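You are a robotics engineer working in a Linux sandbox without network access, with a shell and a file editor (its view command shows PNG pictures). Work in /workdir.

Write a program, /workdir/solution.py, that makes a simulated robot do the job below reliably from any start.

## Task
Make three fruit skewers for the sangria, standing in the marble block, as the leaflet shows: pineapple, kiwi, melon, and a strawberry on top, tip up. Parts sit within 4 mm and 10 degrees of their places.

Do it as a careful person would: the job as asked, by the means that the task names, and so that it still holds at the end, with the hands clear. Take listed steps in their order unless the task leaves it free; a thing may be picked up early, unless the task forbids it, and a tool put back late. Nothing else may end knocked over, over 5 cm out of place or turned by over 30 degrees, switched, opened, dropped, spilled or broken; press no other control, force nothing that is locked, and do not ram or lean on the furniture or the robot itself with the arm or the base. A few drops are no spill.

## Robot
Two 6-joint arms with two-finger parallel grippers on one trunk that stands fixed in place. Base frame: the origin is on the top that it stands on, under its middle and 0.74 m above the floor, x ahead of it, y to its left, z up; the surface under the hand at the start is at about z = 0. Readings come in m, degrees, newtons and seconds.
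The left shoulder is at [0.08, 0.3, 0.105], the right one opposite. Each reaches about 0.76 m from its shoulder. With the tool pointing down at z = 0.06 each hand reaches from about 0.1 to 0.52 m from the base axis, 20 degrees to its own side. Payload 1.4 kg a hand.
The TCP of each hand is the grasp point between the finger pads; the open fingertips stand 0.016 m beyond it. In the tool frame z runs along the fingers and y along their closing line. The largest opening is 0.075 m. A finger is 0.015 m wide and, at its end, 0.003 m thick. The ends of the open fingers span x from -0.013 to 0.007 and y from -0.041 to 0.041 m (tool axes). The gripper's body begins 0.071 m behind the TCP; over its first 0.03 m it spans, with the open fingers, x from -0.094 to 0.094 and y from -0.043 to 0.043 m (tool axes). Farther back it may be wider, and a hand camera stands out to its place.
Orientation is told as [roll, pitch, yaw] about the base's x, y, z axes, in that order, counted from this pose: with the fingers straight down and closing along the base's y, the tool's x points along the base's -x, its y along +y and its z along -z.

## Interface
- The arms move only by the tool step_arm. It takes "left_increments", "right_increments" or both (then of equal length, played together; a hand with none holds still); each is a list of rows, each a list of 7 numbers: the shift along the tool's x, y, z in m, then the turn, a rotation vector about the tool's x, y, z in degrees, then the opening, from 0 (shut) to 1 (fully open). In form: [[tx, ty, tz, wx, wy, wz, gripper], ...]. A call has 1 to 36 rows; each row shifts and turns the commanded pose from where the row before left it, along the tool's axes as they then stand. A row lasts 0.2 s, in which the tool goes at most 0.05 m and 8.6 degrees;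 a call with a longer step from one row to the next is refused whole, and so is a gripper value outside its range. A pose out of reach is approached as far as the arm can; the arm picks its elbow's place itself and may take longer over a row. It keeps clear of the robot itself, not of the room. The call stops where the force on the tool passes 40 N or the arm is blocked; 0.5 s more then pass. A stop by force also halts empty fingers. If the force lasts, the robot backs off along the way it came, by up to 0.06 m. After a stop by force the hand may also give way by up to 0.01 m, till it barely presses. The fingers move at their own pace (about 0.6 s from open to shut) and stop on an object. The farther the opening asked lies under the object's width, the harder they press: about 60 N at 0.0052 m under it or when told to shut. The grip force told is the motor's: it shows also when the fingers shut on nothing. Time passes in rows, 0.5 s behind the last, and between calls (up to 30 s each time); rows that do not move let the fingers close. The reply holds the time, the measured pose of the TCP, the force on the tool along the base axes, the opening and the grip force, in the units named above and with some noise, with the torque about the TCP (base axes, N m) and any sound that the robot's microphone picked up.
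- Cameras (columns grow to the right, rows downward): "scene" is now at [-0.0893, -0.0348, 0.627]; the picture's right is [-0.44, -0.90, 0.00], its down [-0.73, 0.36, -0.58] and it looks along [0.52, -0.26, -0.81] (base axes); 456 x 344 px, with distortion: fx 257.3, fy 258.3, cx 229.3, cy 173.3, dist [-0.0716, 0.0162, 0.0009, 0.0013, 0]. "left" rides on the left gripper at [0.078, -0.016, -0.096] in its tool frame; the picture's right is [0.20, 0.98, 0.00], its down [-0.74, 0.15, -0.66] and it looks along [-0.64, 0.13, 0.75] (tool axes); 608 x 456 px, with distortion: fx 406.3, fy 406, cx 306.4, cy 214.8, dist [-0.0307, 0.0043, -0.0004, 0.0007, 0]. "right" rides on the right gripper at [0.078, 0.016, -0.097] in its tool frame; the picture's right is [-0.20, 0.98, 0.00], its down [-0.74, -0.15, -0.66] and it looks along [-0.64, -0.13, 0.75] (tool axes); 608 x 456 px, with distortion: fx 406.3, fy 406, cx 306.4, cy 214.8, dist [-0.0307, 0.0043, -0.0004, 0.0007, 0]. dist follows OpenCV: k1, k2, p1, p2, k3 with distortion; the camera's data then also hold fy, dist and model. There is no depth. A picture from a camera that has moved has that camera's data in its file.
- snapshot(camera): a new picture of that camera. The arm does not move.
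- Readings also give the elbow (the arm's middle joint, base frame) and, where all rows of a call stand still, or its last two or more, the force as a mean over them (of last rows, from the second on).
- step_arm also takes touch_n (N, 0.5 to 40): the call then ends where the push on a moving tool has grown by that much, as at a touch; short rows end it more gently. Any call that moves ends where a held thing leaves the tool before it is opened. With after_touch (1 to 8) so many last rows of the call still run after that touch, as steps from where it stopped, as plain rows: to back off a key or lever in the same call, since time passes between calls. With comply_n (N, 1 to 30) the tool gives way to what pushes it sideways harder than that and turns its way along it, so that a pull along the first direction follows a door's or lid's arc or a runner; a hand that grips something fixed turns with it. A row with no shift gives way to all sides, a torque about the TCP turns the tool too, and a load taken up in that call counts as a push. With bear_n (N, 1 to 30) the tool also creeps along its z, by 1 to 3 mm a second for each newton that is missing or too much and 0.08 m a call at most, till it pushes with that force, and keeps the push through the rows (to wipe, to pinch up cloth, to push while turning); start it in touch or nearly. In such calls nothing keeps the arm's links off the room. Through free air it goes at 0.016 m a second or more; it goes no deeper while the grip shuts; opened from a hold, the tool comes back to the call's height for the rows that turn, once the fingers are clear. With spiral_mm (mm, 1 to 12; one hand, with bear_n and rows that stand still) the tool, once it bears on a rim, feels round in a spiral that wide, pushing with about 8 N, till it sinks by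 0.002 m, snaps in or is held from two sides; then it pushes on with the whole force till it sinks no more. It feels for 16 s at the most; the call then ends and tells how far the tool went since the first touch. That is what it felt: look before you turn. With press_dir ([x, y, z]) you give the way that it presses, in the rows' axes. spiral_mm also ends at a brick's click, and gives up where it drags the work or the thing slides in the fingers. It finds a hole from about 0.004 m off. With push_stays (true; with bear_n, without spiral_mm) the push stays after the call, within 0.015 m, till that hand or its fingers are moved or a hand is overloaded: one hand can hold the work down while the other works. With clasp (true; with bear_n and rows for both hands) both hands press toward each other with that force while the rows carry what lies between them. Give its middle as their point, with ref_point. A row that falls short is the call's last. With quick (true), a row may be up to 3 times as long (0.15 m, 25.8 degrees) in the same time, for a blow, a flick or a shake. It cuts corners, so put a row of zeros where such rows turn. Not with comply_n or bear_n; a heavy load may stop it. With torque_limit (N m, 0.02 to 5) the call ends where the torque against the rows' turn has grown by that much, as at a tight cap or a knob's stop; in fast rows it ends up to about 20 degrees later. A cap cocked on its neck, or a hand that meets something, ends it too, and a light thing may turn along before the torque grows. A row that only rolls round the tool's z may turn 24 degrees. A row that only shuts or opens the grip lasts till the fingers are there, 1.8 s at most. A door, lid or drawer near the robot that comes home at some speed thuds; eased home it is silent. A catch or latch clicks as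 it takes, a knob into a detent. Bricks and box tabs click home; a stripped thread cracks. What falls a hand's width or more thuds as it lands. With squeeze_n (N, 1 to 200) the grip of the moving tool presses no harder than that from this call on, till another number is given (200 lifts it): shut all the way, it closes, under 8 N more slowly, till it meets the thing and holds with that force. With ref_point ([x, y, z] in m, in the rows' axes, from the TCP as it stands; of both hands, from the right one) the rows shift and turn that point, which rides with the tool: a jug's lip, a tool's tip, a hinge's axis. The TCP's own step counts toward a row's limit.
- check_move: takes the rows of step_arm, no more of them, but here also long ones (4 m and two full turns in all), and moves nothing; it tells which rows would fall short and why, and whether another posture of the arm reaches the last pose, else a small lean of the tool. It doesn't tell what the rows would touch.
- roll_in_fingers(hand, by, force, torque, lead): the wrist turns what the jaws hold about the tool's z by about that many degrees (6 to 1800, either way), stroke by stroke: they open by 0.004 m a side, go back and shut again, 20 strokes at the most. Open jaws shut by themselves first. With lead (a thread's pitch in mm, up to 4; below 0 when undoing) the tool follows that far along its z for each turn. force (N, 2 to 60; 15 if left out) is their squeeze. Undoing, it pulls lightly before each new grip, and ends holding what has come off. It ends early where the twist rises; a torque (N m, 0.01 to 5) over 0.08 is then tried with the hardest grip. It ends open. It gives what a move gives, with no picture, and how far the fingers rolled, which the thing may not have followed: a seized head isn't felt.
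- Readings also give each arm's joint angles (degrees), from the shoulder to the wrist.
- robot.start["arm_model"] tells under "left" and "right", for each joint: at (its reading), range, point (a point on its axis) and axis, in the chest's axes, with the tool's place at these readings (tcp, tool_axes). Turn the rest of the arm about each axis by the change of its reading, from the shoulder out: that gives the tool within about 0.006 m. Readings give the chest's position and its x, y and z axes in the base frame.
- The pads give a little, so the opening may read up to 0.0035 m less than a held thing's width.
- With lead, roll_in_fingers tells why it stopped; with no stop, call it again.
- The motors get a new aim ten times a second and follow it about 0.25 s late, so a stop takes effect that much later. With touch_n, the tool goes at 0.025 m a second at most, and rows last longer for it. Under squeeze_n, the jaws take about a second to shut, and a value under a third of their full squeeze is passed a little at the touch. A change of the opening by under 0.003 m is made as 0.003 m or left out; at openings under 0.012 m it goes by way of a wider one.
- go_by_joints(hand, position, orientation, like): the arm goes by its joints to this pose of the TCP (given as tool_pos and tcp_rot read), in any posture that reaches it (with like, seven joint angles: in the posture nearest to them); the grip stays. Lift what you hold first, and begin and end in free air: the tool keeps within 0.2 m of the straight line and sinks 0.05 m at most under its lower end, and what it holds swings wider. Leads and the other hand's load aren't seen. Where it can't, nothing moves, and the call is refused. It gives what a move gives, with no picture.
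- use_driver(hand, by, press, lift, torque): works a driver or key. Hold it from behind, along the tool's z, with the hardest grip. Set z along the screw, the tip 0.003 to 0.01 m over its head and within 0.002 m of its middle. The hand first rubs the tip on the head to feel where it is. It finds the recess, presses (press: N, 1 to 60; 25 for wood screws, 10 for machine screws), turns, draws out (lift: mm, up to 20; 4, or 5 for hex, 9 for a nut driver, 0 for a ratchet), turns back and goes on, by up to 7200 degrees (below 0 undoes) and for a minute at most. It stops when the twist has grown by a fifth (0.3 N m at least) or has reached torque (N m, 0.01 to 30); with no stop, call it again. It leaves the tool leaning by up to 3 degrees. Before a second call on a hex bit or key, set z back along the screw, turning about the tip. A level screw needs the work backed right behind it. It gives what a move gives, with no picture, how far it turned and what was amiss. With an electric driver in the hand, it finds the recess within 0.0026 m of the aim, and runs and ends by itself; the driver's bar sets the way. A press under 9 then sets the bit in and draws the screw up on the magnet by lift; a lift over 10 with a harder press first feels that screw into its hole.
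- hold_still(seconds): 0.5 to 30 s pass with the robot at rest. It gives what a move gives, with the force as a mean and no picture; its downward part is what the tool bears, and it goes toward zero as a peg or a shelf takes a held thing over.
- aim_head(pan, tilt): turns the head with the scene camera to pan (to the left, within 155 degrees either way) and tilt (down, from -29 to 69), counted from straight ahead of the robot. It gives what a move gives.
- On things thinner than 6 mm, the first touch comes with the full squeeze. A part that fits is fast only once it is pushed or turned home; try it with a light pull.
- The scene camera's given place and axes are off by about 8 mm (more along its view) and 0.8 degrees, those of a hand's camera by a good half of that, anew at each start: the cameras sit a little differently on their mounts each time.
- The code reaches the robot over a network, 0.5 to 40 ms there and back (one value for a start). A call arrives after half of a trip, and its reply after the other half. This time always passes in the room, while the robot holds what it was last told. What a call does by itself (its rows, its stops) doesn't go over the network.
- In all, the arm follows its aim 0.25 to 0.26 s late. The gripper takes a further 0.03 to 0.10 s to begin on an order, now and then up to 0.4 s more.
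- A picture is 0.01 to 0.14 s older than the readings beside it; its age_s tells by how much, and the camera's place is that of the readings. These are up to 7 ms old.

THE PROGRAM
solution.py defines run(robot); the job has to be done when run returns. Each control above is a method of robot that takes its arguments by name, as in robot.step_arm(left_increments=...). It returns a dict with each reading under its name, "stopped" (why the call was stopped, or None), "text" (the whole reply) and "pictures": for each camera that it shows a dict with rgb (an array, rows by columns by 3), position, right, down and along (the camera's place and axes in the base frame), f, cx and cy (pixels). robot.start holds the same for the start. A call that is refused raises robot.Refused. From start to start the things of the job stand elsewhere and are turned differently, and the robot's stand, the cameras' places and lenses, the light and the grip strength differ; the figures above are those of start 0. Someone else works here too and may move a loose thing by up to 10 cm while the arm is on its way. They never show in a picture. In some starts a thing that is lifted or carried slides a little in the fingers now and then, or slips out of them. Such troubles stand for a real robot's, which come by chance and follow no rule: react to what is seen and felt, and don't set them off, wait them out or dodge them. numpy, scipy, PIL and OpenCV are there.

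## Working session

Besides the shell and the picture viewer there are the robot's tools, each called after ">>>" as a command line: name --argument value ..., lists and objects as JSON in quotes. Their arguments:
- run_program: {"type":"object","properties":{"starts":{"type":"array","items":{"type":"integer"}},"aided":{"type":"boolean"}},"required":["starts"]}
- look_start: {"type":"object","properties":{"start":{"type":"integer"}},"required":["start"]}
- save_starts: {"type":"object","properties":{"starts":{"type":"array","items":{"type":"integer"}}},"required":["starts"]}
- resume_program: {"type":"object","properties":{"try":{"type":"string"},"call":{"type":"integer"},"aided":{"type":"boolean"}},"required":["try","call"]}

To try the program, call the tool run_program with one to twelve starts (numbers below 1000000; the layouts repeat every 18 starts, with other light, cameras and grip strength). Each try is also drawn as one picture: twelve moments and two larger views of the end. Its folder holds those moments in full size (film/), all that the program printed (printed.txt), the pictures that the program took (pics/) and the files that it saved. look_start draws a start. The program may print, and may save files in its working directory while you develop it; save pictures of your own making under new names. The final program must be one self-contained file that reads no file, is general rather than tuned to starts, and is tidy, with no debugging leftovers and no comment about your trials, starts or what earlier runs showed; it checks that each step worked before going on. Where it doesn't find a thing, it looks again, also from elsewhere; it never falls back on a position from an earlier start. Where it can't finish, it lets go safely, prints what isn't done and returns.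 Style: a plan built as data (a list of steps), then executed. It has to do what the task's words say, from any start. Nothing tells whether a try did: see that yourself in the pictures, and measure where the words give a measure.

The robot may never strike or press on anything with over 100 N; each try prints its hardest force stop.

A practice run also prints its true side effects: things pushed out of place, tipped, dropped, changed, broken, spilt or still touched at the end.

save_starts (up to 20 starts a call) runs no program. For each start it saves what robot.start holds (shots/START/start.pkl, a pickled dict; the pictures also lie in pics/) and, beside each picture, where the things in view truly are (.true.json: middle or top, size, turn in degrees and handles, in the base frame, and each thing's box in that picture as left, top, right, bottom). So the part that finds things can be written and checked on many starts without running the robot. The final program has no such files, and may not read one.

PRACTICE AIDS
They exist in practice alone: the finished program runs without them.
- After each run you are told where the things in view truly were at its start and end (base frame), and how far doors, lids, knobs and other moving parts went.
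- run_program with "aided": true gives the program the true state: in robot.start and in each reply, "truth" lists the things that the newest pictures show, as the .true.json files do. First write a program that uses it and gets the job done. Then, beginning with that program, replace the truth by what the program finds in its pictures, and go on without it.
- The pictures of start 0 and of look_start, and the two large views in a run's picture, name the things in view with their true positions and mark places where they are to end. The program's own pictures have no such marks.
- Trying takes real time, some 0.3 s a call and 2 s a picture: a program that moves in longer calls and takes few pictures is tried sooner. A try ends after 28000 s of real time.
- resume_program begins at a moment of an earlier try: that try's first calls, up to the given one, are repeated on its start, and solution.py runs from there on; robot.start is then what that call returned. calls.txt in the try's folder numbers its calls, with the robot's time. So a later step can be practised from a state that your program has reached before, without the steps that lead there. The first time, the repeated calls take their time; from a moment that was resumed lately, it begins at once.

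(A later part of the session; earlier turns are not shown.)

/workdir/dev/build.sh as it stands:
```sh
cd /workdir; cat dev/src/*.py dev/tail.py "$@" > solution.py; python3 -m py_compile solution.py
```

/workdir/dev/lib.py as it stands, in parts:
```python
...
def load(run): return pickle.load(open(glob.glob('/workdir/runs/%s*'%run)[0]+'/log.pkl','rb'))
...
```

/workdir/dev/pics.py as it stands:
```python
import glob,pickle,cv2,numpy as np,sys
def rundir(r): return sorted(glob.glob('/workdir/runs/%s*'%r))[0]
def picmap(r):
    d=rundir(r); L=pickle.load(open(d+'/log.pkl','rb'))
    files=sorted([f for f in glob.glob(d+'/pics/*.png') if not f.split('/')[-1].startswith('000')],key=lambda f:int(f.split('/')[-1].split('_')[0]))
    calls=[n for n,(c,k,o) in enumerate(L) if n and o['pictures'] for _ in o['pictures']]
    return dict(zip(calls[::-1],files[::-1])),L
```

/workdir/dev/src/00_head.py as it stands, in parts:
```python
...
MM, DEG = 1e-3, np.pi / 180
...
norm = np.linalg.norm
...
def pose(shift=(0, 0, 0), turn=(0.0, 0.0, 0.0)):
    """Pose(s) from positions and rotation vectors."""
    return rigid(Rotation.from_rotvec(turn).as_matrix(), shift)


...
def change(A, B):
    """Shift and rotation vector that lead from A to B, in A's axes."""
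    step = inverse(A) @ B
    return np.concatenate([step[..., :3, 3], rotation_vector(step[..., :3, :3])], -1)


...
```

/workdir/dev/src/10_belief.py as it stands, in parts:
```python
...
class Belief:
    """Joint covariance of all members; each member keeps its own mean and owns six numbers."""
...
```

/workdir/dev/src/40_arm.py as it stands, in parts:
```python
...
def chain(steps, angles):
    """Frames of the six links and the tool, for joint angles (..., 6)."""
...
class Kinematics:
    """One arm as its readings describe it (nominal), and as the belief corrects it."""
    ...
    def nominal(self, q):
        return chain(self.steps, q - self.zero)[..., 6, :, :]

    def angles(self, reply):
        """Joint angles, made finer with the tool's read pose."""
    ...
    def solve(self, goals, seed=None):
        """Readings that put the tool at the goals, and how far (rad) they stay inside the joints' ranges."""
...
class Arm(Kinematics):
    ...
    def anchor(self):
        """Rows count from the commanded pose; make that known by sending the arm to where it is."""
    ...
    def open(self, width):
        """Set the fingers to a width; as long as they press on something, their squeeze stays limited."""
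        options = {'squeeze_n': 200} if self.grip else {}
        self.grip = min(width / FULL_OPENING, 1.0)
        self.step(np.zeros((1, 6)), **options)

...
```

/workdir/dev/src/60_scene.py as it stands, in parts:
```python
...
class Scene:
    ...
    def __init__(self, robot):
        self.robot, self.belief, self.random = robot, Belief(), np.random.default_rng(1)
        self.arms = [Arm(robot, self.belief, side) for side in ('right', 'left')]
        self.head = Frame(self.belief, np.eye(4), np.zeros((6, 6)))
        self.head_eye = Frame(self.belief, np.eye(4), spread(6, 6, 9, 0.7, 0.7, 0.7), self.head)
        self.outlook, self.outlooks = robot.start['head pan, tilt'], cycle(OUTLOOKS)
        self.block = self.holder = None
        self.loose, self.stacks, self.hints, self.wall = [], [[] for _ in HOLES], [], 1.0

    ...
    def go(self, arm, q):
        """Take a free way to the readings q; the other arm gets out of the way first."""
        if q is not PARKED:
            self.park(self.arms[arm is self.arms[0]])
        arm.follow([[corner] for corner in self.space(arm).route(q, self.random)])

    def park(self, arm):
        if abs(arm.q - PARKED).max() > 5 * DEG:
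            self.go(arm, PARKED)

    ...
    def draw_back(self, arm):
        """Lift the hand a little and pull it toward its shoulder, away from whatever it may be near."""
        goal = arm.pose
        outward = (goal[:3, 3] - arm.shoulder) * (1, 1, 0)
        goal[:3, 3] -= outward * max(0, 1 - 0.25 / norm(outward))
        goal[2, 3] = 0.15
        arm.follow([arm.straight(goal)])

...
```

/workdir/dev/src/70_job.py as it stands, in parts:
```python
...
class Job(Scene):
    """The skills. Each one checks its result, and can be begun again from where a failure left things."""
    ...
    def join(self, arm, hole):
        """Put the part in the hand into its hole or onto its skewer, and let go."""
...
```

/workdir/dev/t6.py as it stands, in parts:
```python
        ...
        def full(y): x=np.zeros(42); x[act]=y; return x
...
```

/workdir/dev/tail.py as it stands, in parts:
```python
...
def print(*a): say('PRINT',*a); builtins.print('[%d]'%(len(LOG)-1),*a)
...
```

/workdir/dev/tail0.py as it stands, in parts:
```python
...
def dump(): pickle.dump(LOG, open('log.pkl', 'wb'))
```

>>> run_program --starts '[37,38,39,40,42,44,48,50,51,52]' --aided true

```text
start 37: the program ran to its end; ended at 659 s after 361 calls; force stops 0; side effects: none; picture: runs/017_start37/film.png
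truly, at the start (base frame, m): marble skewer block middle [0.263, -0.355, 0.016], turned -26.0 degrees; skewer middle [0.438, -0.27, 0.086], turned -76.0 degrees; pineapple chunk middle [0.172, -0.051, 0.015], turned 103.0 degrees; kiwi round middle [0.302, -0.55, 0.013], turned 89.0 degrees; melon ball middle [0.324, -0.11, 0.017], turned 69.0 degrees; hulled strawberry middle [0.314, -0.625, 0.021], turned 55.0 degrees; skewer middle [0.451, -0.323, 0.086], turned -76.0 degrees; pineapple chunk middle [0.181, -0.126, 0.015], turned 35.0 degrees; kiwi round middle [0.373, -0.538, 0.013], turned 21.0 degrees; melon ball middle [0.244, -0.043, 0.017], turned 1.0 degrees; hulled strawberry middle [0.385, -0.613, 0.021], turned -13.0 degrees; skewer middle [0.464, -0.377, 0.086], turned -76.0 degrees; pineapple chunk middle [0.231, -0.562, 0.015], turned -30.0 degrees; kiwi round middle [0.315, -0.035, 0.013], turned -50.0 degrees; melon ball middle [0.243, -0.637, 0.017], turned -64.0 degrees; hulled strawberry middle [0.252, -0.118, 0.021], turned -84.0 degrees
truly, at the end (base frame, m): marble skewer block middle [0.263, -0.355, 0.016], turned -26.0 degrees; kiwi round middle [0.195, -0.322, 0.085], turned 111.0 degrees; melon ball middle [0.33, -0.388, 0.104], turned 16.0 degrees; hulled strawberry middle [0.196, -0.322, 0.132], turned 83.0 degrees; pineapple chunk middle [0.264, -0.354, 0.067], turned -27.0 degrees; kiwi round middle [0.264, -0.355, 0.085], turned 48.0 degrees; melon ball middle [0.264, -0.354, 0.104], turned -77.0 degrees; hulled strawberry middle [0.265, -0.355, 0.132], turned -1.0 degrees; skewer middle [0.196, -0.322, 0.09], turned -76.0 degrees; pineapple chunk middle [0.196, -0.322, 0.067], turned -27.0 degrees; kiwi round middle [0.331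, -0.388, 0.085], turned -113.0 degrees; melon ball middle [0.195, -0.322, 0.104], turned -62.0 degrees; hulled strawberry middle [0.332, -0.388, 0.132], turned -143.0 degrees
[361] All three skewers are made.

start 38: the program ran to its end; ended at 729 s after 430 calls; force stops 0; side effects: none; picture: runs/017_start38/film.png
truly, at the start (base frame, m): marble skewer block middle [0.24, -0.337, 0.016], turned 13.0 degrees; skewer middle [0.454, -0.174, 0.086], turned -105.0 degrees; pineapple chunk middle [0.169, -0.118, 0.015], turned 95.0 degrees; kiwi round middle [0.338, -0.509, 0.013], turned 53.0 degrees; melon ball middle [0.309, -0.199, 0.017], turned 61.0 degrees; hulled strawberry middle [0.303, -0.577, 0.021], turned 19.0 degrees; skewer middle [0.439, -0.227, 0.086], turned -105.0 degrees; pineapple chunk middle [0.165, -0.193, 0.015], turned 27.0 degrees; kiwi round middle [0.402, -0.542, 0.013], turned -15.0 degrees; melon ball middle [0.24, -0.121, 0.017], turned -7.0 degrees; hulled strawberry middle [0.368, -0.61, 0.021], turned -49.0 degrees; skewer middle [0.425, -0.292, 0.086], turned -107.0 degrees; pineapple chunk middle [0.274, -0.477, 0.015], turned -66.0 degrees; kiwi round middle [0.312, -0.124, 0.013], turned -58.0 degrees; melon ball middle [0.239, -0.544, 0.017], turned -100.0 degrees; hulled strawberry middle [0.237, -0.196, 0.021], turned -92.0 degrees
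truly, at the end (base frame, m): marble skewer block middle [0.24, -0.337, 0.016], turned 13.0 degrees; kiwi round middle [0.166, -0.354, 0.085], turned 38.0 degrees; melon ball middle [0.166, -0.353, 0.104], turned 6.0 degrees; hulled strawberry middle [0.314, -0.32, 0.132], turned 63.0 degrees; pineapple chunk middle [0.313, -0.32, 0.067], turned -74.0 degrees; kiwi round middle [0.313, -0.321, 0.085], turned 15.0 degrees; melon ball middle [0.24, -0.336, 0.104], turned -84.0 degrees; hulled strawberry middle [0.166, -0.354, 0.132], turned -46.0 degrees; pineapple chunk middle [0.166, -0.353, 0.067], turned -164.0 degrees; kiwi round middle [0.24, -0.337, 0.085], turned -75.0 degrees; melon ball middle [0.313, -0.321, 0.104], turned -59.0 degrees; hulled strawberry middle [0.24, -0.337, 0.132], turned -100.0 degrees
[89] skewer 1: the skewer does not go on
[430] All three skewers are made.

start 39: the program ran to its end; ended at 774 s after 308 calls; force stops 0; side effects: none; picture: runs/017_start39/film.png
truly, at the start (base frame, m): marble skewer block middle [0.188, -0.065, 0.016], turned 141.0 degrees; skewer middle [0.388, -0.024, 0.086], turned -87.0 degrees; pineapple chunk middle [0.226, 0.298, 0.015], turned 70.0 degrees; kiwi round middle [0.324, -0.26, 0.013], turned 90.0 degrees; melon ball middle [0.319, 0.164, 0.017], turned 36.0 degrees; hulled strawberry middle [0.338, -0.334, 0.021], turned 56.0 degrees; skewer middle [0.392, -0.079, 0.086], turned -87.0 degrees; pineapple chunk middle [0.191, 0.23, 0.015], turned 2.0 degrees; kiwi round middle [0.395, -0.247, 0.013], turned 22.0 degrees; melon ball middle [0.29, 0.265, 0.017], turned -32.0 degrees; hulled strawberry middle [0.409, -0.322, 0.021], turned -12.0 degrees; skewer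 middle [0.395, -0.133, 0.086], turned -87.0 degrees; pineapple chunk middle [0.253, -0.272, 0.015], turned -29.0 degrees; kiwi round middle [0.354, 0.232, 0.013], turned -83.0 degrees; melon ball middle [0.267, -0.347, 0.017], turned -63.0 degrees; hulled strawberry middle [0.255, 0.197, 0.021], turned -117.0 degrees
truly, at the end (base frame, m): marble skewer block middle [0.188, -0.065, 0.016], turned 141.0 degrees; skewer middle [0.245, -0.112, 0.09], turned -47.0 degrees; pineapple chunk middle [0.226, 0.298, 0.015], turned 70.0 degrees; melon ball middle [0.319, 0.164, 0.017], turned 36.0 degrees; skewer middle [0.188, -0.064, 0.09], turned -94.0 degrees; pineapple chunk middle [0.188, -0.064, 0.068], turned -36.0 degrees; melon ball middle [0.29, 0.265, 0.017], turned -32.0 degrees; skewer middle [0.13, -0.018, 0.09], turned -20.0 degrees; pineapple chunk middle [0.129, -0.018, 0.068], turned 49.0 degrees; kiwi round middle [0.354, 0.232, 0.013], turned -83.0 degrees; melon ball middle [0.267, -0.347, 0.017], turned -63.0 degrees; hulled strawberry middle [0.255, 0.197, 0.021], turned -117.0 degrees; drying rack middle [0.392, -0.079, 0.013], turned -87.0 degrees; fruit plate middle [0.331, -0.297, 0.006], turned -80.0 degrees; fruit plate middle [0.272, 0.231, 0.006], turned -117.0 degrees
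[208] pineapple 3: no pineapple is to be found
[233] pineapple 3: no pineapple is to be found
[257] pineapple 3: no pineapple is to be found
[283] pineapple 3: no pineapple is to be found
[308] pineapple 3: no pineapple is to be found
[308] Not done: pineapple 3

start 40: the program ran to its end; ended at 701 s after 396 calls; force stops 0; side effects: none; picture: runs/017_start40/film.png
truly, at the start (base frame, m): marble skewer block middle [0.237, -0.28, 0.016], turned 163.0 degrees; skewer middle [0.448, -0.311, 0.086], turned -101.0 degrees; pineapple chunk middle [0.19, -0.039, 0.015], turned 111.0 degrees; kiwi round middle [0.261, -0.554, 0.013], turned 94.0 degrees; melon ball middle [0.349, -0.078, 0.017], turned 77.0 degrees; hulled strawberry middle [0.279, -0.627, 0.021], turned 60.0 degrees; skewer middle [0.438, -0.363, 0.086], turned -101.0 degrees; pineapple chunk middle [0.209, -0.113, 0.015], turned 43.0 degrees; kiwi round middle [0.331, -0.536, 0.013], turned 26.0 degrees; melon ball middle [0.26, -0.022, 0.017], turned 9.0 degrees; hulled strawberry middle [0.349, -0.61, 0.021], turned -8.0 degrees; skewer middle [0.427, -0.417, 0.086], turned -101.0 degrees; pineapple chunk middle [0.191, -0.571, 0.015], turned -25.0 degrees; kiwi round middle [0.33, -0.004, 0.013], turned -42.0 degrees; melon ball middle [0.209, -0.644, 0.017], turned -59.0 degrees; hulled strawberry middle [0.279, -0.095, 0.021], turned -76.0 degrees
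truly, at the end (base frame, m): marble skewer block middle [0.237, -0.28, 0.016], turned 163.0 degrees; kiwi round middle [0.165, -0.258, 0.085], turned 152.0 degrees; melon ball middle [0.308, -0.302, 0.104], turned 39.0 degrees; hulled strawberry middle [0.165, -0.258, 0.132], turned 121.0 degrees; kiwi round middle [0.237, -0.28, 0.085], turned 57.0 degrees; melon ball middle [0.237, -0.28, 0.104], turned -54.0 degrees; hulled strawberry middle [0.238, -0.28, 0.132], turned 12.0 degrees; kiwi round middle [0.308, -0.302, 0.085], turned -101.0 degrees; melon ball middle [0.164, -0.258, 0.104], turned 13.0 degrees; hulled strawberry middle [0.309, -0.303, 0.132], turned -119.0 degrees
[396] All three skewers are made.

start 42: the program ran to its end; ended at 298 s after 158 calls; force stops 0; side effects: sk pineapple is still touched; picture: runs/017_start42/film.png
truly, at the start (base frame, m): marble skewer block middle [0.233, -0.297, 0.016], turned 173.0 degrees; skewer middle [0.41, -0.273, 0.086], turned -79.0 degrees; pineapple chunk middle [0.169, -0.013, 0.015], turned 90.0 degrees; kiwi round middle [0.297, -0.536, 0.013], turned 81.0 degrees; melon ball middle [0.304, -0.105, 0.017], turned 56.0 degrees; hulled strawberry middle [0.298, -0.612, 0.021], turned 47.0 degrees; skewer middle [0.42, -0.327, 0.086], turned -79.0 degrees; pineapple chunk middle [0.161, -0.088, 0.015], turned 22.0 degrees; kiwi round middle [0.369, -0.535, 0.013], turned 13.0 degrees; melon ball middle [0.241, -0.021, 0.017], turned -12.0 degrees; hulled strawberry middle [0.37, -0.611, 0.021], turned -21.0 degrees; skewer middle [0.431, -0.381, 0.086], turned -79.0 degrees; pineapple chunk middle [0.225, -0.538, 0.015], turned -38.0 degrees; kiwi round middle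 [0.312, -0.029, 0.013], turned -63.0 degrees; melon ball middle [0.226, -0.613, 0.017], turned -72.0 degrees; hulled strawberry middle [0.232, -0.096, 0.021], turned -97.0 degrees
truly, at the end (base frame, m): marble skewer block middle [0.233, -0.297, 0.016], turned 173.0 degrees; skewer middle [0.308, -0.305, 0.09], turned -84.0 degrees; pineapple chunk middle [0.308, -0.305, 0.068], turned -5.0 degrees; kiwi round middle [0.297, -0.536, 0.013], turned 81.0 degrees; melon ball middle [0.304, -0.105, 0.017], turned 56.0 degrees; hulled strawberry middle [0.298, -0.612, 0.021], turned 47.0 degrees; skewer middle [0.159, -0.288, 0.09], turned -155.0 degrees; pineapple chunk middle [0.234, -0.297, 0.068], turned -8.0 degrees; kiwi round middle [0.369, -0.535, 0.013], turned 13.0 degrees; melon ball middle [0.241, -0.021, 0.017], turned -12.0 degrees; hulled strawberry middle [0.37, -0.611, 0.021], turned -21.0 degrees; skewer middle [0.234, -0.297, 0.09], turned -102.0 degrees; pineapple chunk middle [0.155, -0.289, 0.19], turned -7.0 degrees; kiwi round middle [0.312, -0.029, 0.013], turned -63.0 degrees; melon ball middle [0.226, -0.613, 0.017], turned -72.0 degrees; hulled strawberry middle [0.232, -0.096, 0.021], turned -97.0 degrees
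[155] pineapple 3: the right arm was stopped: out of reach
[158] pineapple 3: the right arm cannot follow a straight line there
[158] pineapple 3: the right arm cannot get there
[158] pineapple 3: the right arm cannot get there
[158] pineapple 3: the right arm cannot get there
[158] Not done: pineapple 3

start 44: the program ran to its end; ended at 660 s after 376 calls; force stops 0; side effects: none; picture: runs/017_start44/film.png
truly, at the start (base frame, m): marble skewer block middle [0.266, -0.315, 0.016], turned -47.0 degrees; skewer middle [0.444, -0.277, 0.086], turned -78.0 degrees; pineapple chunk middle [0.314, -0.057, 0.015], turned 103.0 degrees; kiwi round middle [0.269, -0.511, 0.013], turned 87.0 degrees; melon ball middle [0.465, -0.116, 0.017], turned 69.0 degrees; hulled strawberry middle [0.278, -0.586, 0.021], turned 53.0 degrees; skewer middle [0.454, -0.331, 0.086], turned -77.0 degrees; pineapple chunk middle [0.322, -0.132, 0.015], turned 35.0 degrees; kiwi round middle [0.341, -0.503, 0.013], turned 19.0 degrees; melon ball middle [0.385, -0.049, 0.017], turned 1.0 degrees; hulled strawberry middle [0.349, -0.578, 0.021], turned -15.0 degrees; skewer middle [0.466, -0.385, 0.086], turned -78.0 degrees; pineapple chunk middle [0.198, -0.519, 0.015], turned -32.0 degrees; kiwi round middle [0.457, -0.041, 0.013], turned -50.0 degrees; melon ball middle [0.206, -0.595, 0.017], turned -66.0 degrees; hulled strawberry middle [0.394, -0.124, 0.021], turned -84.0 degrees
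truly, at the end (base frame, m): marble skewer block middle [0.266, -0.315, 0.016], turned -47.0 degrees; kiwi round middle [0.214, -0.26, 0.085], turned 132.0 degrees; melon ball middle [0.266, -0.315, 0.104], turned 62.0 degrees; hulled strawberry middle [0.214, -0.26, 0.132], turned 107.0 degrees; kiwi round middle [0.266, -0.315, 0.085], turned 50.0 degrees; melon ball middle [0.318, -0.37, 0.104], turned -70.0 degrees; hulled strawberry middle [0.267, -0.315, 0.132], turned 4.0 degrees; kiwi round middle [0.317, -0.37, 0.085], turned -79.0 degrees; melon ball middle [0.214, -0.259, 0.104], turned -33.0 degrees; hulled strawberry middle [0.318, -0.371, 0.132], turned -128.0 degrees
[148] pineapple 3: the fingers missed the pineapple
[153] pineapple 3: something stands too near the pineapple
[376] All three skewers are made.

start 48: the program ran to its end; ended at 726 s after 415 calls; force stops 0; side effects: none; picture: runs/017_start48/film.png
truly, at the start (base frame, m): marble skewer block middle [0.204, -0.046, 0.016], turned -33.0 degrees; skewer middle [0.367, -0.057, 0.086], turned -83.0 degrees; pineapple chunk middle [0.202, 0.202, 0.015], turned 125.0 degrees; kiwi round middle [0.337, -0.27, 0.013], turned 80.0 degrees; melon ball middle [0.365, 0.203, 0.017], turned 91.0 degrees; hulled strawberry middle [0.338, -0.346, 0.021], turned 46.0 degrees; skewer middle [0.374, -0.112, 0.086], turned -83.0 degrees; pineapple chunk middle [0.238, 0.135, 0.015], turned 57.0 degrees; kiwi round middle [0.409, -0.269, 0.013], turned 12.0 degrees; melon ball middle [0.266, 0.236, 0.017], turned 23.0 degrees; hulled strawberry middle [0.41, -0.345, 0.021], turned -22.0 degrees; skewer middle [0.38, -0.167, 0.086], turned -83.0 degrees; pineapple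 chunk middle [0.265, -0.27, 0.015], turned -39.0 degrees; kiwi round middle [0.329, 0.27, 0.013], turned -28.0 degrees; melon ball middle [0.266, -0.346, 0.017], turned -73.0 degrees; hulled strawberry middle [0.302, 0.169, 0.021], turned -62.0 degrees
truly, at the end (base frame, m): marble skewer block middle [0.204, -0.046, 0.016], turned -33.0 degrees; skewer middle [0.204, -0.046, 0.09], turned -167.0 degrees; pineapple chunk middle [0.142, -0.005, 0.067], turned 147.0 degrees; kiwi round middle [0.14, -0.005, 0.085], turned 155.0 degrees; melon ball middle [0.14, -0.005, 0.104], turned 107.0 degrees; hulled strawberry middle [0.267, -0.085, 0.132], turned 100.0 degrees; skewer middle [0.267, -0.086, 0.09], turned -53.0 degrees; pineapple chunk middle [0.204, -0.047, 0.067], turned 58.0 degrees; kiwi round middle [0.266, -0.086, 0.085], turned 60.0 degrees; melon ball middle [0.204, -0.045, 0.104], turned -18.0 degrees; hulled strawberry middle [0.204, -0.045, 0.132], turned 34.0 degrees; skewer middle [0.141, -0.005, 0.09], turned -23.0 degrees; pineapple chunk middle [0.267, -0.087, 0.067], turned 59.0 degrees; kiwi round middle [0.204, -0.046, 0.085], turned -14.0 degrees; melon ball middle [0.268, -0.086, 0.104], turned 14.0 degrees; hulled strawberry middle [0.14, -0.006, 0.132], turned -104.0 degrees
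[216] kiwi 3: the right arm cannot follow a straight line there
[264] melon 2: the melon is not where it was thought to be
[415] All three skewers are made.

start 50: the program ran to its end; ended at 752 s after 396 calls; force stops 0; side effects: none; picture: runs/017_start50/film.png
truly, at the start (base frame, m): marble skewer block middle [0.299, 0.183, 0.016], turned 178.0 degrees; skewer middle [0.487, 0.174, 0.086], turned -96.0 degrees; kiwi round middle [0.37, -0.12, 0.013], turned 89.0 degrees; melon ball middle [0.366, 0.37, 0.017], turned 86.0 degrees; hulled strawberry middle [0.381, -0.196, 0.021], turned 55.0 degrees; skewer middle [0.482, 0.12, 0.086], turned -96.0 degrees; pineapple chunk middle [0.233, 0.314, 0.015], turned 52.0 degrees; kiwi round middle [0.441, -0.11, 0.013], turned 21.0 degrees; hulled strawberry middle [0.452, -0.185, 0.021], turned -13.0 degrees; skewer middle [0.476, 0.065, 0.086], turned -96.0 degrees; pineapple chunk middle [0.298, -0.131, 0.015], turned -30.0 degrees; kiwi round middle [0.336, 0.44, 0.013], turned -33.0 degrees; melon ball middle [0.31, -0.206, 0.017], turned -64.0 degrees; hulled strawberry middle [0.299, 0.342, 0.021], turned -67.0 degrees; fruit plate middle [0.284, 0.377, 0.006], turned -67.0 degrees; fruit plate middle [0.375, -0.158, 0.006], turned -81.0 degrees
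truly, at the end (base frame, m): marble skewer block middle [0.299, 0.183, 0.016], turned 178.0 degrees; skewer middle [0.374, 0.18, 0.09], turned -109.0 degrees; kiwi round middle [0.3, 0.183, 0.085], turned 99.0 degrees; melon ball middle [0.375, 0.18, 0.104], turned 52.0 degrees; hulled strawberry middle [0.3, 0.183, 0.132], turned 54.0 degrees; skewer middle [0.224, 0.186, 0.09], turned -155.0 degrees; pineapple chunk middle [0.299, 0.182, 0.067], turned -4.0 degrees; kiwi round middle [0.224, 0.186, 0.085], turned 30.0 degrees; melon ball middle [0.225, 0.185, 0.104], turned -109.0 degrees; hulled strawberry middle [0.225, 0.186, 0.132], turned 47.0 degrees; skewer middle [0.299, 0.183, 0.09], turned -106.0 degrees; pineapple chunk middle [0.375, 0.18, 0.067], turned 1.0 degrees; kiwi round middle [0.374, 0.18, 0.085], turned -74.0 degrees; melon ball middle [0.299, 0.182, 0.104], turned -19.0 degrees; hulled strawberry middle [0.375, 0.18, 0.132], turned -120.0 degrees
[396] All three skewers are made.

start 51: the program ran to its end; ended at 681 s after 385 calls; force stops 0; side effects: none; picture: runs/017_start51/film.png
truly, at the start (base frame, m): marble skewer block middle [0.237, -0.244, 0.016], turned 154.0 degrees; skewer middle [0.454, -0.102, 0.086], turned -105.0 degrees; pineapple chunk middle [0.167, -0.009, 0.015], turned 97.0 degrees; kiwi round middle [0.275, -0.493, 0.013], turned 65.0 degrees; melon ball middle [0.31, -0.086, 0.017], turned 63.0 degrees; hulled strawberry middle [0.255, -0.567, 0.021], turned 31.0 degrees; skewer middle [0.44, -0.155, 0.086], turned -105.0 degrees; pineapple chunk middle [0.166, -0.085, 0.015], turned 29.0 degrees; melon ball middle [0.239, -0.01, 0.017], turned -5.0 degrees; hulled strawberry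 middle [0.324, -0.585, 0.021], turned -37.0 degrees; skewer middle [0.426, -0.208, 0.086], turned -105.0 degrees; pineapple chunk middle [0.205, -0.475, 0.015], turned -54.0 degrees; kiwi round middle [0.311, -0.01, 0.013], turned -56.0 degrees; melon ball middle [0.185, -0.548, 0.017], turned -88.0 degrees; hulled strawberry middle [0.238, -0.086, 0.021], turned -90.0 degrees; pale cork middle [0.427, 0.31, 0.016], turned -2.0 degrees
truly, at the end (base frame, m): marble skewer block middle [0.237, -0.244, 0.016], turned 154.0 degrees; kiwi round middle [0.171, -0.212, 0.085], turned 152.0 degrees; melon ball middle [0.237, -0.243, 0.104], turned 51.0 degrees; hulled strawberry middle [0.17, -0.211, 0.132], turned 114.0 degrees; kiwi round middle [0.304, -0.276, 0.085], turned 28.0 degrees; melon ball middle [0.304, -0.276, 0.104], turned -56.0 degrees; hulled strawberry middle [0.306, -0.277, 0.132], turned 13.0 degrees; kiwi round middle [0.237, -0.245, 0.085], turned -91.0 degrees; melon ball middle [0.17, -0.212, 0.104], turned -16.0 degrees; hulled strawberry middle [0.237, -0.244, 0.132], turned -99.0 degrees
[385] All three skewers are made.

start 52: the program ran to its end; ended at 167 s after 58 calls; force stops 0; side effects: none; picture: runs/017_start52/film.png
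truly, at the start (base frame, m): marble skewer block middle [0.239, -0.235, 0.016], turned -179.0 degrees; skewer middle [0.441, -0.22, 0.086], turned -88.0 degrees; pineapple chunk middle [0.231, -0.01, 0.015], turned 99.0 degrees; kiwi round middle [0.263, -0.42, 0.013], turned 60.0 degrees; melon ball middle [0.378, -0.082, 0.017], turned 65.0 degrees; hulled strawberry middle [0.236, -0.492, 0.021], turned 26.0 degrees; skewer middle [0.446, -0.287, 0.086], turned -89.0 degrees; pineapple chunk middle [0.234, -0.086, 0.015], turned 31.0 degrees; kiwi round middle [0.33, -0.445, 0.013], turned -8.0 degrees; melon ball middle [0.303, -0.008, 0.017], turned -3.0 degrees; hulled strawberry middle [0.304, -0.516, 0.021], turned -42.0 degrees; skewer middle [0.444, -0.33, 0.086], turned -88.0 degrees; pineapple chunk middle [0.195, -0.395, 0.015], turned -59.0 degrees; kiwi round middle [0.375, -0.006, 0.013], turned -54.0 degrees; melon ball middle [0.169, -0.467, 0.017], turned -93.0 degrees; hulled strawberry middle [0.306, -0.084, 0.021], turned -88.0 degrees
truly, at the end (base frame, m): marble skewer block middle [0.239, -0.235, 0.016], turned -179.0 degrees; skewer middle [0.441, -0.22, 0.086], turned -88.0 degrees; pineapple chunk middle [0.231, -0.01, 0.015], turned 99.0 degrees; kiwi round middle [0.263, -0.42, 0.013], turned 60.0 degrees; melon ball middle [0.378, -0.082, 0.017], turned 65.0 degrees; hulled strawberry middle [0.236, -0.492, 0.021], turned 26.0 degrees; skewer middle [0.446, -0.287, 0.086], turned -89.0 degrees; pineapple chunk middle [0.234, -0.086, 0.015], turned 31.0 degrees; kiwi round middle [0.33, -0.445, 0.013], turned -8.0 degrees; melon ball middle [0.303, -0.008, 0.017], turned -3.0 degrees; hulled strawberry middle [0.304, -0.516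, 0.021], turned -42.0 degrees; skewer middle [0.444, -0.33, 0.086], turned -88.0 degrees; pineapple chunk middle [0.195, -0.395, 0.015], turned -59.0 degrees; kiwi round middle [0.375, -0.006, 0.013], turned -54.0 degrees; melon ball middle [0.169, -0.467, 0.017], turned -93.0 degrees; hulled strawberry middle [0.306, -0.084, 0.021], turned -88.0 degrees
[26] finding the block, the skewers and the fruit: the right arm was stopped: out of reach
[34] finding the block, the skewers and the fruit: the right arm was stopped: out of reach
[42] finding the block, the skewers and the fruit: the right arm was stopped: out of reach
[50] finding the block, the skewers and the fruit: the right arm was stopped: out of reach
[58] finding the block, the skewers and the fruit: the right arm was stopped: out of reach
[58] Not done: finding the block, the skewers and the fruit
```

```bash
cd /workdir; python3 - <<'EOF'
exec(open('/workdir/dev/lib.py').read())
for r in (37,38,39,40,42,44,48,50,51,52):
    L=load('017_start%d'%r)
    for n,(c,k,o) in enumerate(L):
        if n and ('reach' in o['text'] or o['stopped'] or 'sound' in o['text'] or 'hear' in o['text']) and (r!=52 or n<30): print(r,n,c,o['text'].split('\n')[0][:420])
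EOF
tail -n +28 runs/017_start52/log.txt | head -0; sed -n 20,30p runs/017_start52/log.txt | cut -c1-200;  tail -18 runs/017_start42/log.txt | cut -c1-200
```

```text
42 155 step_arm clock: 295.3
51 189 step_arm clock: 323.2
52 26 step_arm clock: 70.9
24   move r 1 legs to [ 62. -23. 121.  62.  87.  -2.] [ 156. -110.  135.] off [ 0.4 -0.2  0.8] F [2.2, 2.0, 2.0]
25   look r bl hid| 
25   discover pi 0.99/75 p0.9 c0 | pi 1.00/63 p0.9 c0 | me 1.00/52 p0.3 c0 | me 1.00/48 p0.4 c0 | st 0.97/63 p0.8 c0 | [('pi', [238.0, -87.0]), ('pi', [236.0, -10.0]), ('me', [382.0, -83.0]), ('me', [
26 PRINT finding the block, the skewers and the fruit: the right arm was stopped: out of reach
28   move r 1 legs to [ -1. -39. 123.  87.  95.  35.] [ 155. -297.  150.] off [-0.3  0.2 -0.1] F [-0.9, 0.7, -3.8]
29   move r 1 legs to [-128.   22.   57.   72.   90.    0.] [-210. -641.  218.] off [1.8 2.6 0.7] F [3.3, 2.7, -2.7]
31 survey [ 242.7 -237.2] [ 445.6 -278.1]
32   move r 1 legs to [ 12. -14. 106.  68.  93.  11.] [ 304. -254.  174.] off [-0.8 -0.1  0.6] F [4.0, -0.3, 3.5]
33   look r sk 0.90/137 c0 | sk 0.92/142 c0 | sk 0.91/143 c0 | bl 1.00/34 c0 | ho 0.88/157 c10 | 
34 PRINT finding the block, the skewers and the fruit: the right arm was stopped: out of reach
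36   move r 1 legs to [ -6. -45. 125.  86.  98.  31.] [ 146. -314.  150.] off [0.2 0.7 0.1] F [-1.3, -2.0, -4.0]
144   move r 3 legs to [ 52. -36. 123.  87. 115.  76.] [ 157. -220.  148.] off [-0.9  0.2 -0.7] F [-1.3, 1.7, 1.8]
145   look r sk 0.98/113 c0 | bl 1.00/156 c0 | pi 1.00/57 p0.8 c0 | sk 0.92/204 c1 | sk 0.91/90 c1 | me 1.00/45 p0.7 c1 | pi 0.94/50 p0.8 c0 | 
145 choose pineapple hole 0 right at [ 226. -535.    5.] tilt 4 t=457s
147   move r 3 legs to [-65. -28. 139.  37.  76. -23.] [ 188. -502.   86.] off [-1.8 -2.4 -0.3] F [0.8, 1.1, 2.5]
148   look r bl hid| pi 0.95/86 p0.8 c4 | ki 1.00/74 p0.9 c2 | me 1.00/57 p0.5 c0 | st 0.89/55 p0.8 c1 | ki 0.93/63 p0.9 c1 | 
149   move r 1 legs to [-60. -13. 144.  14.  79. -18.] [ 218. -534.   23.] off [1.9 1.2 1.8] F [-1.9, -0.6, 1.3]
151 settle 2 calls, left [0.4 0.5 0.7]
153 shut [(29.0, 2.7), (29.0, 2.8)]
154   move r 1 legs to [-62. -17. 137.  26.  74. -19.] [ 221. -530.   68.] off [ 0.5 -1.5  0.1] F [0.7, -0.8, -2.6]
155 PRINT pineapple 3: the right arm was stopped: out of reach
157   move r 1 legs to [ 24. -56. 119.  83. 107.  26.] [ 151. -286.  198.] off [1.5 0.6 0.4] F [-0.1, -2.0, 1.0]
158   look r pi 0.95/76 p0.9 c54 pi? 0.56/50 p0.5 c7 pi? 0.95/78 p0.9 c4 | sk 0.78/71 c0 | bl 0.98/50 c2 | sk 0.69/29 c3 | pi 1.00/46 p0.8 c4 | sk 0.53/16 c2 X| pi 1.00/29 p0.9 c1 | H[ 1.9 -0.1  1.7] 
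158 PRINT pineapple 3: the right arm cannot follow a straight line there
158 PRINT pineapple 3: the right arm cannot get there
158 PRINT pineapple 3: the right arm cannot get there
158 PRINT pineapple 3: the right arm cannot get there
158 PRINT Not done: pineapple 3
158 cpu 39.096988787 real 514.4515125751495
```

```bash
cd /workdir; grep -n "discover\|survey\|PRINT\|choose" runs/017_start39/log.txt | cut -c1-220 | head -40; for r in 37 38 39 40 42 44 48 50 51 52; do tail -1 runs/017_start$r/log.txt; done
```

```text
5:8 survey [191.2 -58.5] [390.3 -69.6]
37:45   discover ki hid| ki hid| me hid| me hid| st hid| []
40:47   discover pi 1.00/27 p1.0 c1 | pi hid| ki 0.97/58 p0.9 c0 | me 1.00/53 p0.9 c1 | me 1.00/54 p0.8 c2 | st 0.99/70 p0.8 c0 | [('pi', [179.0, 231.0]), ('ki', [340.0, 232.0]), ('me', [278.0, 266.0]), ('me', [306.0, 16
44:51   discover pi hid| ki 1.00/45 p0.9 c0 | ki 0.92/48 p1.0 c1 | me hid| st 1.00/19 p0.6 c0 | st 0.85/40 p0.7 c0 | [('ki', [309.0, -260.0]), ('ki', [380.0, -248.0]), ('st', [323.0, -335.0]), ('st', [393.0, -323.0])]
47:53   discover  []
50:55   discover  []
53:57   discover  []
56:59   discover  []
59:61   discover  []
62:63   discover  []
66:68   discover pi 0.97/77 p0.8 c0 | me 1.00/56 p0.6 c1 | [('pi', [239.0, -273.0]), ('me', [252.0, -349.0])]
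67:68 choose skewer hole 0 right at [ 379. -135.    6.] tilt 1 t=241s
99:100 choose skewer hole 1 right at [377. -80.   6.] tilt 1 t=347s
117:122 choose skewer hole 2 right at [374. -25.   6.] tilt 1 t=427s
135:142 choose pineapple hole 0 right at [ 239. -273.    5.] tilt 2 t=489s
155:162 choose pineapple hole 1 right at [178. 231.   5.] tilt 2 t=585s
176:187   discover pi hid| []
180:190   discover  []
183:192   discover  []
186:194   discover  []
189:196   discover  []
192:198   discover  []
196:203   discover pi hid| []
200:206   discover  []
203:208   discover  []
204:208 PRINT pineapple 3: no pineapple is to be found
208:213   discover pi hid| []
212:217   discover  []
215:219   discover  []
218:222   discover  []
221:224   discover  []
224:226   discover  []
227:228   discover  []
231:233   discover pi hid| []
232:233 PRINT pineapple 3: no pineapple is to be found
236:237   discover  []
239:239   discover  []
242:241   discover  []
245:243   discover  []
248:245   discover  []
361 cpu 77.830560476 real 1209.992359638214
430 cpu 90.019349348 real 1383.868515253067
308 cpu 115.469288572 real 1227.4116542339325
396 cpu 77.23610822 real 1285.2872536182404
158 cpu 39.096988787 real 514.4515125751495
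376 cpu 85.813889414 real 1216.6220111846924
415 cpu 90.291198674 real 1364.3970532417297
396 cpu 94.162153699 real 1346.2044870853424
385 cpu 85.896977644 real 1248.1440501213074
58 cpu 31.166204434 real 201.74205708503723
```

```bash
cd /workdir; python3 - <<'EOF'
exec(open('/workdir/dev/lib.py').read())
for r,n in ((42,155),(51,189),(52,26),(52,34)):
    L=load('017_start%d'%r); c,k,o=L[n]; print(r,n,len(k['right_increments']),o['right_joint angles'],[l for l in o['text'].split('\n') if not l.startswith(('left_','right_','chest','clock','head'))])
EOF
python3 dev/sheet.py 017_start39 4 0.7 o 45-53 187 203 213; sed -n 36,46p runs/017_start39/log.txt | cut -c1-150
```

```text
42 155 23 [7.0, -61.9, 0.0, 113.3, 82.9, 95.6, 10.2] ["right hand out of reach, approached as far as the arm can: row 21 (row 21: the arm can't take that pose from this posture; short by 0.022 m and 5.0 degrees)", "right joints allow a turn about the tool's z of: [0.0, 0.0]"]
51 189 1 [30.3, -44.4, 0.0, 121.2, 76.2, 73.7, -26.1] ["right joints allow a turn about the tool's z of: [130.0, -110.0]", 'heard: thud']
52 26 25 [-1.4, -40.1, 0.0, 127.5, 84.2, 94.8, 34.6] ["right hand out of reach, approached as far as the arm can: row 22 (row 22: the arm would meet the robot's body; short by 0.004 m and 3.0 degrees)", "right joints allow a turn about the tool's z of: [0.0, -70.0]"]
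52 34 10 [-5.8, -47.2, 0.0, 131.6, 82.2, 97.6, 30.8] ["right hand out of reach, approached as far as the arm can: row 8 (row 8: the arm would meet the robot's body; short by 0.003 m and 1.0 degrees)", "right joints allow a turn about the tool's z of: [0.0, -30.0]"]
45   look l bl hid| sk hid| sk hid| ho hid| sk hid| 
45   discover ki hid| ki hid| me hid| me hid| st hid| []
46   move l 1 legs to [ 29. -49. 129.  80. 101.  35.] [139. 262. 136.] off [ 0.2  0.1 -1.3] F [-1.5, -0.6, -3.3]
47   look l bl hid| 
47   discover pi 1.00/27 p1.0 c1 | pi hid| ki 0.97/58 p0.9 c0 | me 1.00/53 p0.9 c1 | me 1.00/54 p0.8 c2 | st 0.99/70 p0.8 c0 | [('pi', [179.0, 231.0])
48   move l 1 legs to [-128.   22.   57.   72.   90.    0.] [-191.  623.  215.] off [0.9 1.9 2.2] F [4.0, -3.1, -3.2]
50   move r 1 legs to [ 41. -51. 130.  79. 101.  35.] [ 130. -254.  132.] off [0.  3.1 2.4] F [0.5, -1.9, 2.6]
51   look r bl 1.00/106 c9 | sk hid| sk hid| sk 0.86/67 c8 | ho 0.96/88 c3 | 
51   discover pi hid| ki 1.00/45 p0.9 c0 | ki 0.92/48 p1.0 c1 | me hid| st 1.00/19 p0.6 c0 | st 0.85/40 p0.7 c0 | [('ki', [309.0, -260.0]), ('ki', [38
52   move r 1 legs to [-95.  20.  75.  60.  92.   5.] [  25. -701.  139.] off [-0.7 -1.9  2.5] F [1.0, 4.1, -1.4]
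53   look r bl hid| 
```

View /workdir/v/a.png

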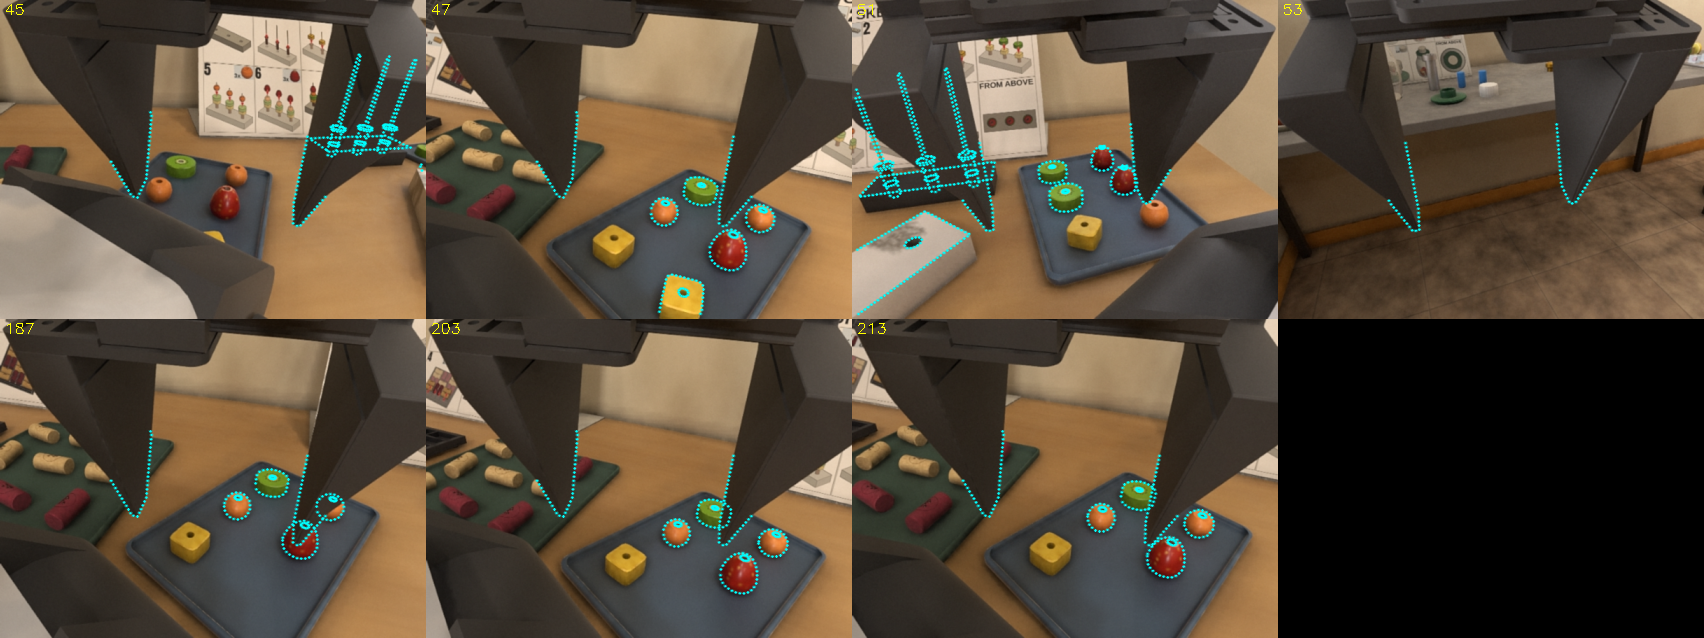

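```bash
cd /workdir; cat > dev/w8.py <<'EOF'
exec(open('/workdir/dev/lib.py').read())
for r in (37,38,40,42,51):
    L=load('017_start%d'%r); K=Kinematics(Belief(),dict(L[0][2]),'right'); out=[]
    def wr(q):
        f=chain(K.steps,q-K.zero); w=f[5,:3,3]; 
        # point where axes 5 and 6 meet
        a,b=f[4],f[5]; t=np.linalg.lstsq(np.c_[a[:3,2],-b[:3,2]],b[:3,3]-a[:3,3],rcond=None)[0]; w=a[:3,3]+t[0]*a[:3,2]
        h=K.sense*q[0]; return ((w-K.shoulder)[:2]@[np.cos(h),np.sin(h)])/MM, norm(w-f[6,:3,3])/MM, norm(w-f[4,:3,3])/MM
    for n,(c,k,o) in enumerate(L):
        if c=='snapshot' and k['camera']=='right':
            q=K.angles(o)
            if wr(q)[0]<45: out.append('%d:%.0f'%(n,wr(q)[0]))
    print(r,' '.join(out), wr(q))
    if r==42:
        q=K.angles(L[154][2]); T=K.nominal(q); rows=np.array(L[155][1]['right_increments'])
        for i,row in enumerate(rows):
            T=T@pose(row[:3],row[3:6]*DEG); q,room=K.solve(T[None],q); q=q[0]
            if i>12: print(i+1,np.degrees(q).round(1),'%.0f'%wr(q)[0],(T[:3,3]/MM).round())
EOF
python3 dev/w8.py; grep -n "choose pineapple hole 0" -A16 runs/017_start40/log.txt | cut -c1-150 | head -0;  grep -n "choose" runs/017_start{38,40}/log.txt | cut -c14-90 | awk 'NR%3==0'
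```

```text
t38/log.txt:104:125 choose skewer hole 0 right at [ 437. -226.    6.] tilt 2 
t38/log.txt:160:197 choose pineapple hole 0 right at [ 272. -477.    5.] tilt
t38/log.txt:214:268 choose kiwi hole 0 right at [ 336. -510.    5.] tilt 3 t=
t38/log.txt:268:328 choose melon hole 0 right at [ 308. -199.    5.] tilt 3 t
t38/log.txt:322:392 choose strawberry hole 0 right at [ 365. -610.    4.] til
t40/log.txt:65:80 choose skewer hole 0 right at [ 449. -309.    6.] tilt 2 t=
t40/log.txt:123:157 choose pineapple hole 0 right at [190. -39.   5.] tilt 3 
t40/log.txt:177:226 choose kiwi hole 0 right at [ 262. -553.    5.] tilt 3 t=
t40/log.txt:231:301 choose melon hole 0 right at [ 211. -645.    5.] tilt 3 t
t40/log.txt:285:370 choose strawberry hole 0 right at [ 281. -628.    5.] tilTraceback (most recent call last):
  File "/workdir/dev/w8.py", line 11, in <module>
    q=K.angles(o)
  File "/workdir/dev/src/40_arm.py", line 86, in angles
    q = np.radians(reply[self.side + '_joint angles'])[JOINTS]
                   ~~~~~^^^^^^^^^^^^^^^^^^^^^^^^^^^^^
KeyError: 'right_joint angles'
```

```bash
cd /workdir; sed -i "s/q=K.angles(o)$/q=K.angles([x[2] for x in L[:n] if 'right_joint angles' in x[2]][-1])/" dev/w8.py; python3 dev/w8.py
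```

```text
37  (np.float64(93.75183518103022), np.float64(172.030451797595), np.float64(39.4653022755318))
38  (np.float64(174.7434119821855), np.float64(172.05536584133003), np.float64(39.51681439043069))
40  (np.float64(173.72691176456283), np.float64(172.06541629962385), np.float64(39.57022890025894))
42 158:30 (np.float64(29.957693335857083), np.float64(172.0404520045986), np.float64(39.49608086755679))
14 [  4.6 -58.6 110.   76.7  98.4   9.4] 7 [ 169. -308.  259.]
15 [ 23.1 -61.  107.5  82.4 110.8  20.4] -17 [ 151. -309.  264.]
16 [ 25.5 -63.4 106.1  84.9 111.1  21. ] -35 [ 138. -313.  266.]
17 [ 27.8 -64.9 105.1  86.8 112.   21.9] -47 [ 129. -316.  268.]
18 [ 27.8 -64.9 105.1  86.8 112.   21.9] -47 [ 129. -316.  268.]
19 [ 27.8 -62.5 108.7  85.4 110.9  23.7] -24 [ 140. -306.  252.]
20 [ 31.  -59.8 112.7  85.2 112.1  28.5] 0 [ 149. -297.  231.]
21 [ 22.7 -58.  117.3  82.3 105.7  24.2] 22 [ 155. -290.  208.]
22 [ 23.  -56.6 119.7  81.7 105.4  25.7] 34 [ 157. -287.  195.]
23 [ 23.  -56.6 119.7  81.7 105.4  25.7] 34 [ 157. -287.  195.]
51  (np.float64(95.05760756750625), np.float64(172.0879123298843), np.float64(39.5275686195522))
```

```bash
cd /workdir; cat > dev/w9.py <<'EOF'
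exec(open('/workdir/dev/lib.py').read())
L=load('017_start42'); K=Kinematics(Belief(),dict(L[0][2]),'right')
for q in ([0,0,90,0,90,0],[0,-56.6,119.7,81.7,90,0],[23,-56.6,119.7,81.7,105.4,25.7]):
    f=chain(K.steps,np.radians(q)-K.zero); print(q)
    for T in f: print('  ',(T[:3,3]/MM).round(),T[:3,2].round(2))
EOF
python3 dev/w9.py
```

```text
[0, 0, 90, 0, 90, 0]
   [  60. -300.   64.] [0. 0. 1.]
   [  80. -300.  105.] [0. 1. 0.]
   [  80. -300.  369.] [0. 1. 0.]
   [ 325. -300.  429.] [0. 1. 0.]
   [ 399. -300.  469.] [ 0. -0. -1.]
   [ 434. -300.  429.] [ 1. -0.  0.]
   [ 565. -300.  385.] [ 1. -0.  0.]
[0, -56.6, 119.7, 81.7, 90, 0]
   [  60. -300.   64.] [0. 0. 1.]
   [  80. -300.  105.] [0. 1. 0.]
   [-141. -300.  251.] [0. 1. 0.]
   [  51. -300.  415.] [0. 1. 0.]
   [ 126. -300.  377.] [-0.82  0.   -0.58]
   [ 114. -300.  326.] [ 0.58  0.   -0.82]
   [ 153. -300.  193.] [ 0.58  0.   -0.82]
[23, -56.6, 119.7, 81.7, 105.4, 25.7]
   [  60. -300.   64.] [0. 0. 1.]
   [  78. -292.  105.] [-0.39  0.92  0.  ]
   [-125. -378.  251.] [-0.39  0.92  0.  ]
   [  51. -304.  415.] [-0.39  0.92  0.  ]
   [ 120. -274.  377.] [-0.75 -0.32 -0.58]
   [ 112. -288.  327.] [ 0.62 -0.03 -0.79]
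   [ 159. -286.  196.] [ 0.62 -0.03 -0.79]
```

```bash
cd /workdir; cat > dev/x_self.py <<'EOF'

def _run(robot):
    import re
    job=Job(robot); R,L=job.arms
    for arm in job.arms: job.draw_back(arm); job.park(arm)
    rng=np.random.default_rng(int(abs(robot.start['head pan, tilt'][0])*10)); out=[]
    job.go(R,np.radians([0,-5,95,62,90,0])); R.open(0.05); R.anchored=False; R.anchor()
    q0=R.q.copy()
    while len(out)<700:
        if len(out)%2: q=np.radians([rng.uniform(-60,60),rng.uniform(-75,0),rng.uniform(105,172),rng.uniform(-10,87),90+rng.normal()*18,rng.uniform(-115,115)])
        else: q=np.radians([rng.uniform(-60,60),rng.uniform(-70,-25),rng.uniform(120,150),rng.uniform(55,87),90+rng.normal()*14,rng.normal()*40]).clip(R.low+DEG,R.high-DEG)
        path=np.linspace(q0,q,37); f=chain(R.steps,path-R.zero); w=f[:,5,:3,3]-0.035*f[:,5,:3,2]
        if norm((w-R.shoulder)[:,:2],axis=1).min()<0.02 or f[-1,6,2,3]<0.0: continue
        rows=change(f[:-1,6],f[1:,6]); g=0.05/0.075
        t=robot.r.check_move(right_increments=np.c_[rows[:,:3],rows[:,3:]/DEG,np.full(36,g)].tolist())['text']
        out.append((path,rows,t))
    pickle.dump(out,open('self.pkl','wb'))
EOF
bash dev/build.sh dev/x_self.py
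```

```text
(no output)
```

>>> run_program --starts '[42]' --aided true

```text
start 42: the program ran to its end; ended at 45 s after 709 calls; force stops 0; side effects: none; picture: runs/018_start42/film.png
truly, at the start (base frame, m): marble skewer block middle [0.233, -0.297, 0.016], turned 173.0 degrees; skewer middle [0.41, -0.273, 0.086], turned -79.0 degrees; pineapple chunk middle [0.169, -0.013, 0.015], turned 90.0 degrees; kiwi round middle [0.297, -0.536, 0.013], turned 81.0 degrees; melon ball middle [0.304, -0.105, 0.017], turned 56.0 degrees; hulled strawberry middle [0.298, -0.612, 0.021], turned 47.0 degrees; skewer middle [0.42, -0.327, 0.086], turned -79.0 degrees; pineapple chunk middle [0.161, -0.088, 0.015], turned 22.0 degrees; kiwi round middle [0.369, -0.535, 0.013], turned 13.0 degrees; melon ball middle [0.241, -0.021, 0.017], turned -12.0 degrees; hulled strawberry middle [0.37, -0.611, 0.021], turned -21.0 degrees; skewer middle [0.431, -0.381, 0.086], turned -79.0 degrees; pineapple chunk middle [0.225, -0.538, 0.015], turned -38.0 degrees; kiwi round middle [0.312, -0.029, 0.013], turned -63.0 degrees; melon ball middle [0.226, -0.613, 0.017], turned -72.0 degrees; hulled strawberry middle [0.232, -0.096, 0.021], turned -97.0 degrees
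truly, at the end (base frame, m): marble skewer block middle [0.233, -0.297, 0.016], turned 173.0 degrees; skewer middle [0.41, -0.273, 0.086], turned -79.0 degrees; pineapple chunk middle [0.169, -0.013, 0.015], turned 90.0 degrees; melon ball middle [0.304, -0.105, 0.017], turned 56.0 degrees; skewer middle [0.42, -0.327, 0.086], turned -79.0 degrees; pineapple chunk middle [0.161, -0.088, 0.015], turned 22.0 degrees; kiwi round middle [0.369, -0.535, 0.013], turned 13.0 degrees; melon ball middle [0.241, -0.021, 0.017], turned -12.0 degrees; skewer middle [0.431, -0.381, 0.086], turned -79.0 degrees; kiwi round middle [0.312, -0.029, 0.013], turned -63.0 degrees; hulled strawberry middle [0.232, -0.096, 0.021], turned -97.0 degrees; drying rack middle [0.42, -0.327, 0.013], turned -79.0 degrees; leaflet middle [0.622, -0.298, 0.133], turned -85.0 degrees; fruit plate middle [0.236, -0.059, 0.006], turned -97.0 degrees; fruit plate middle [0.298, -0.574, 0.006], turned -89.0 degrees
```

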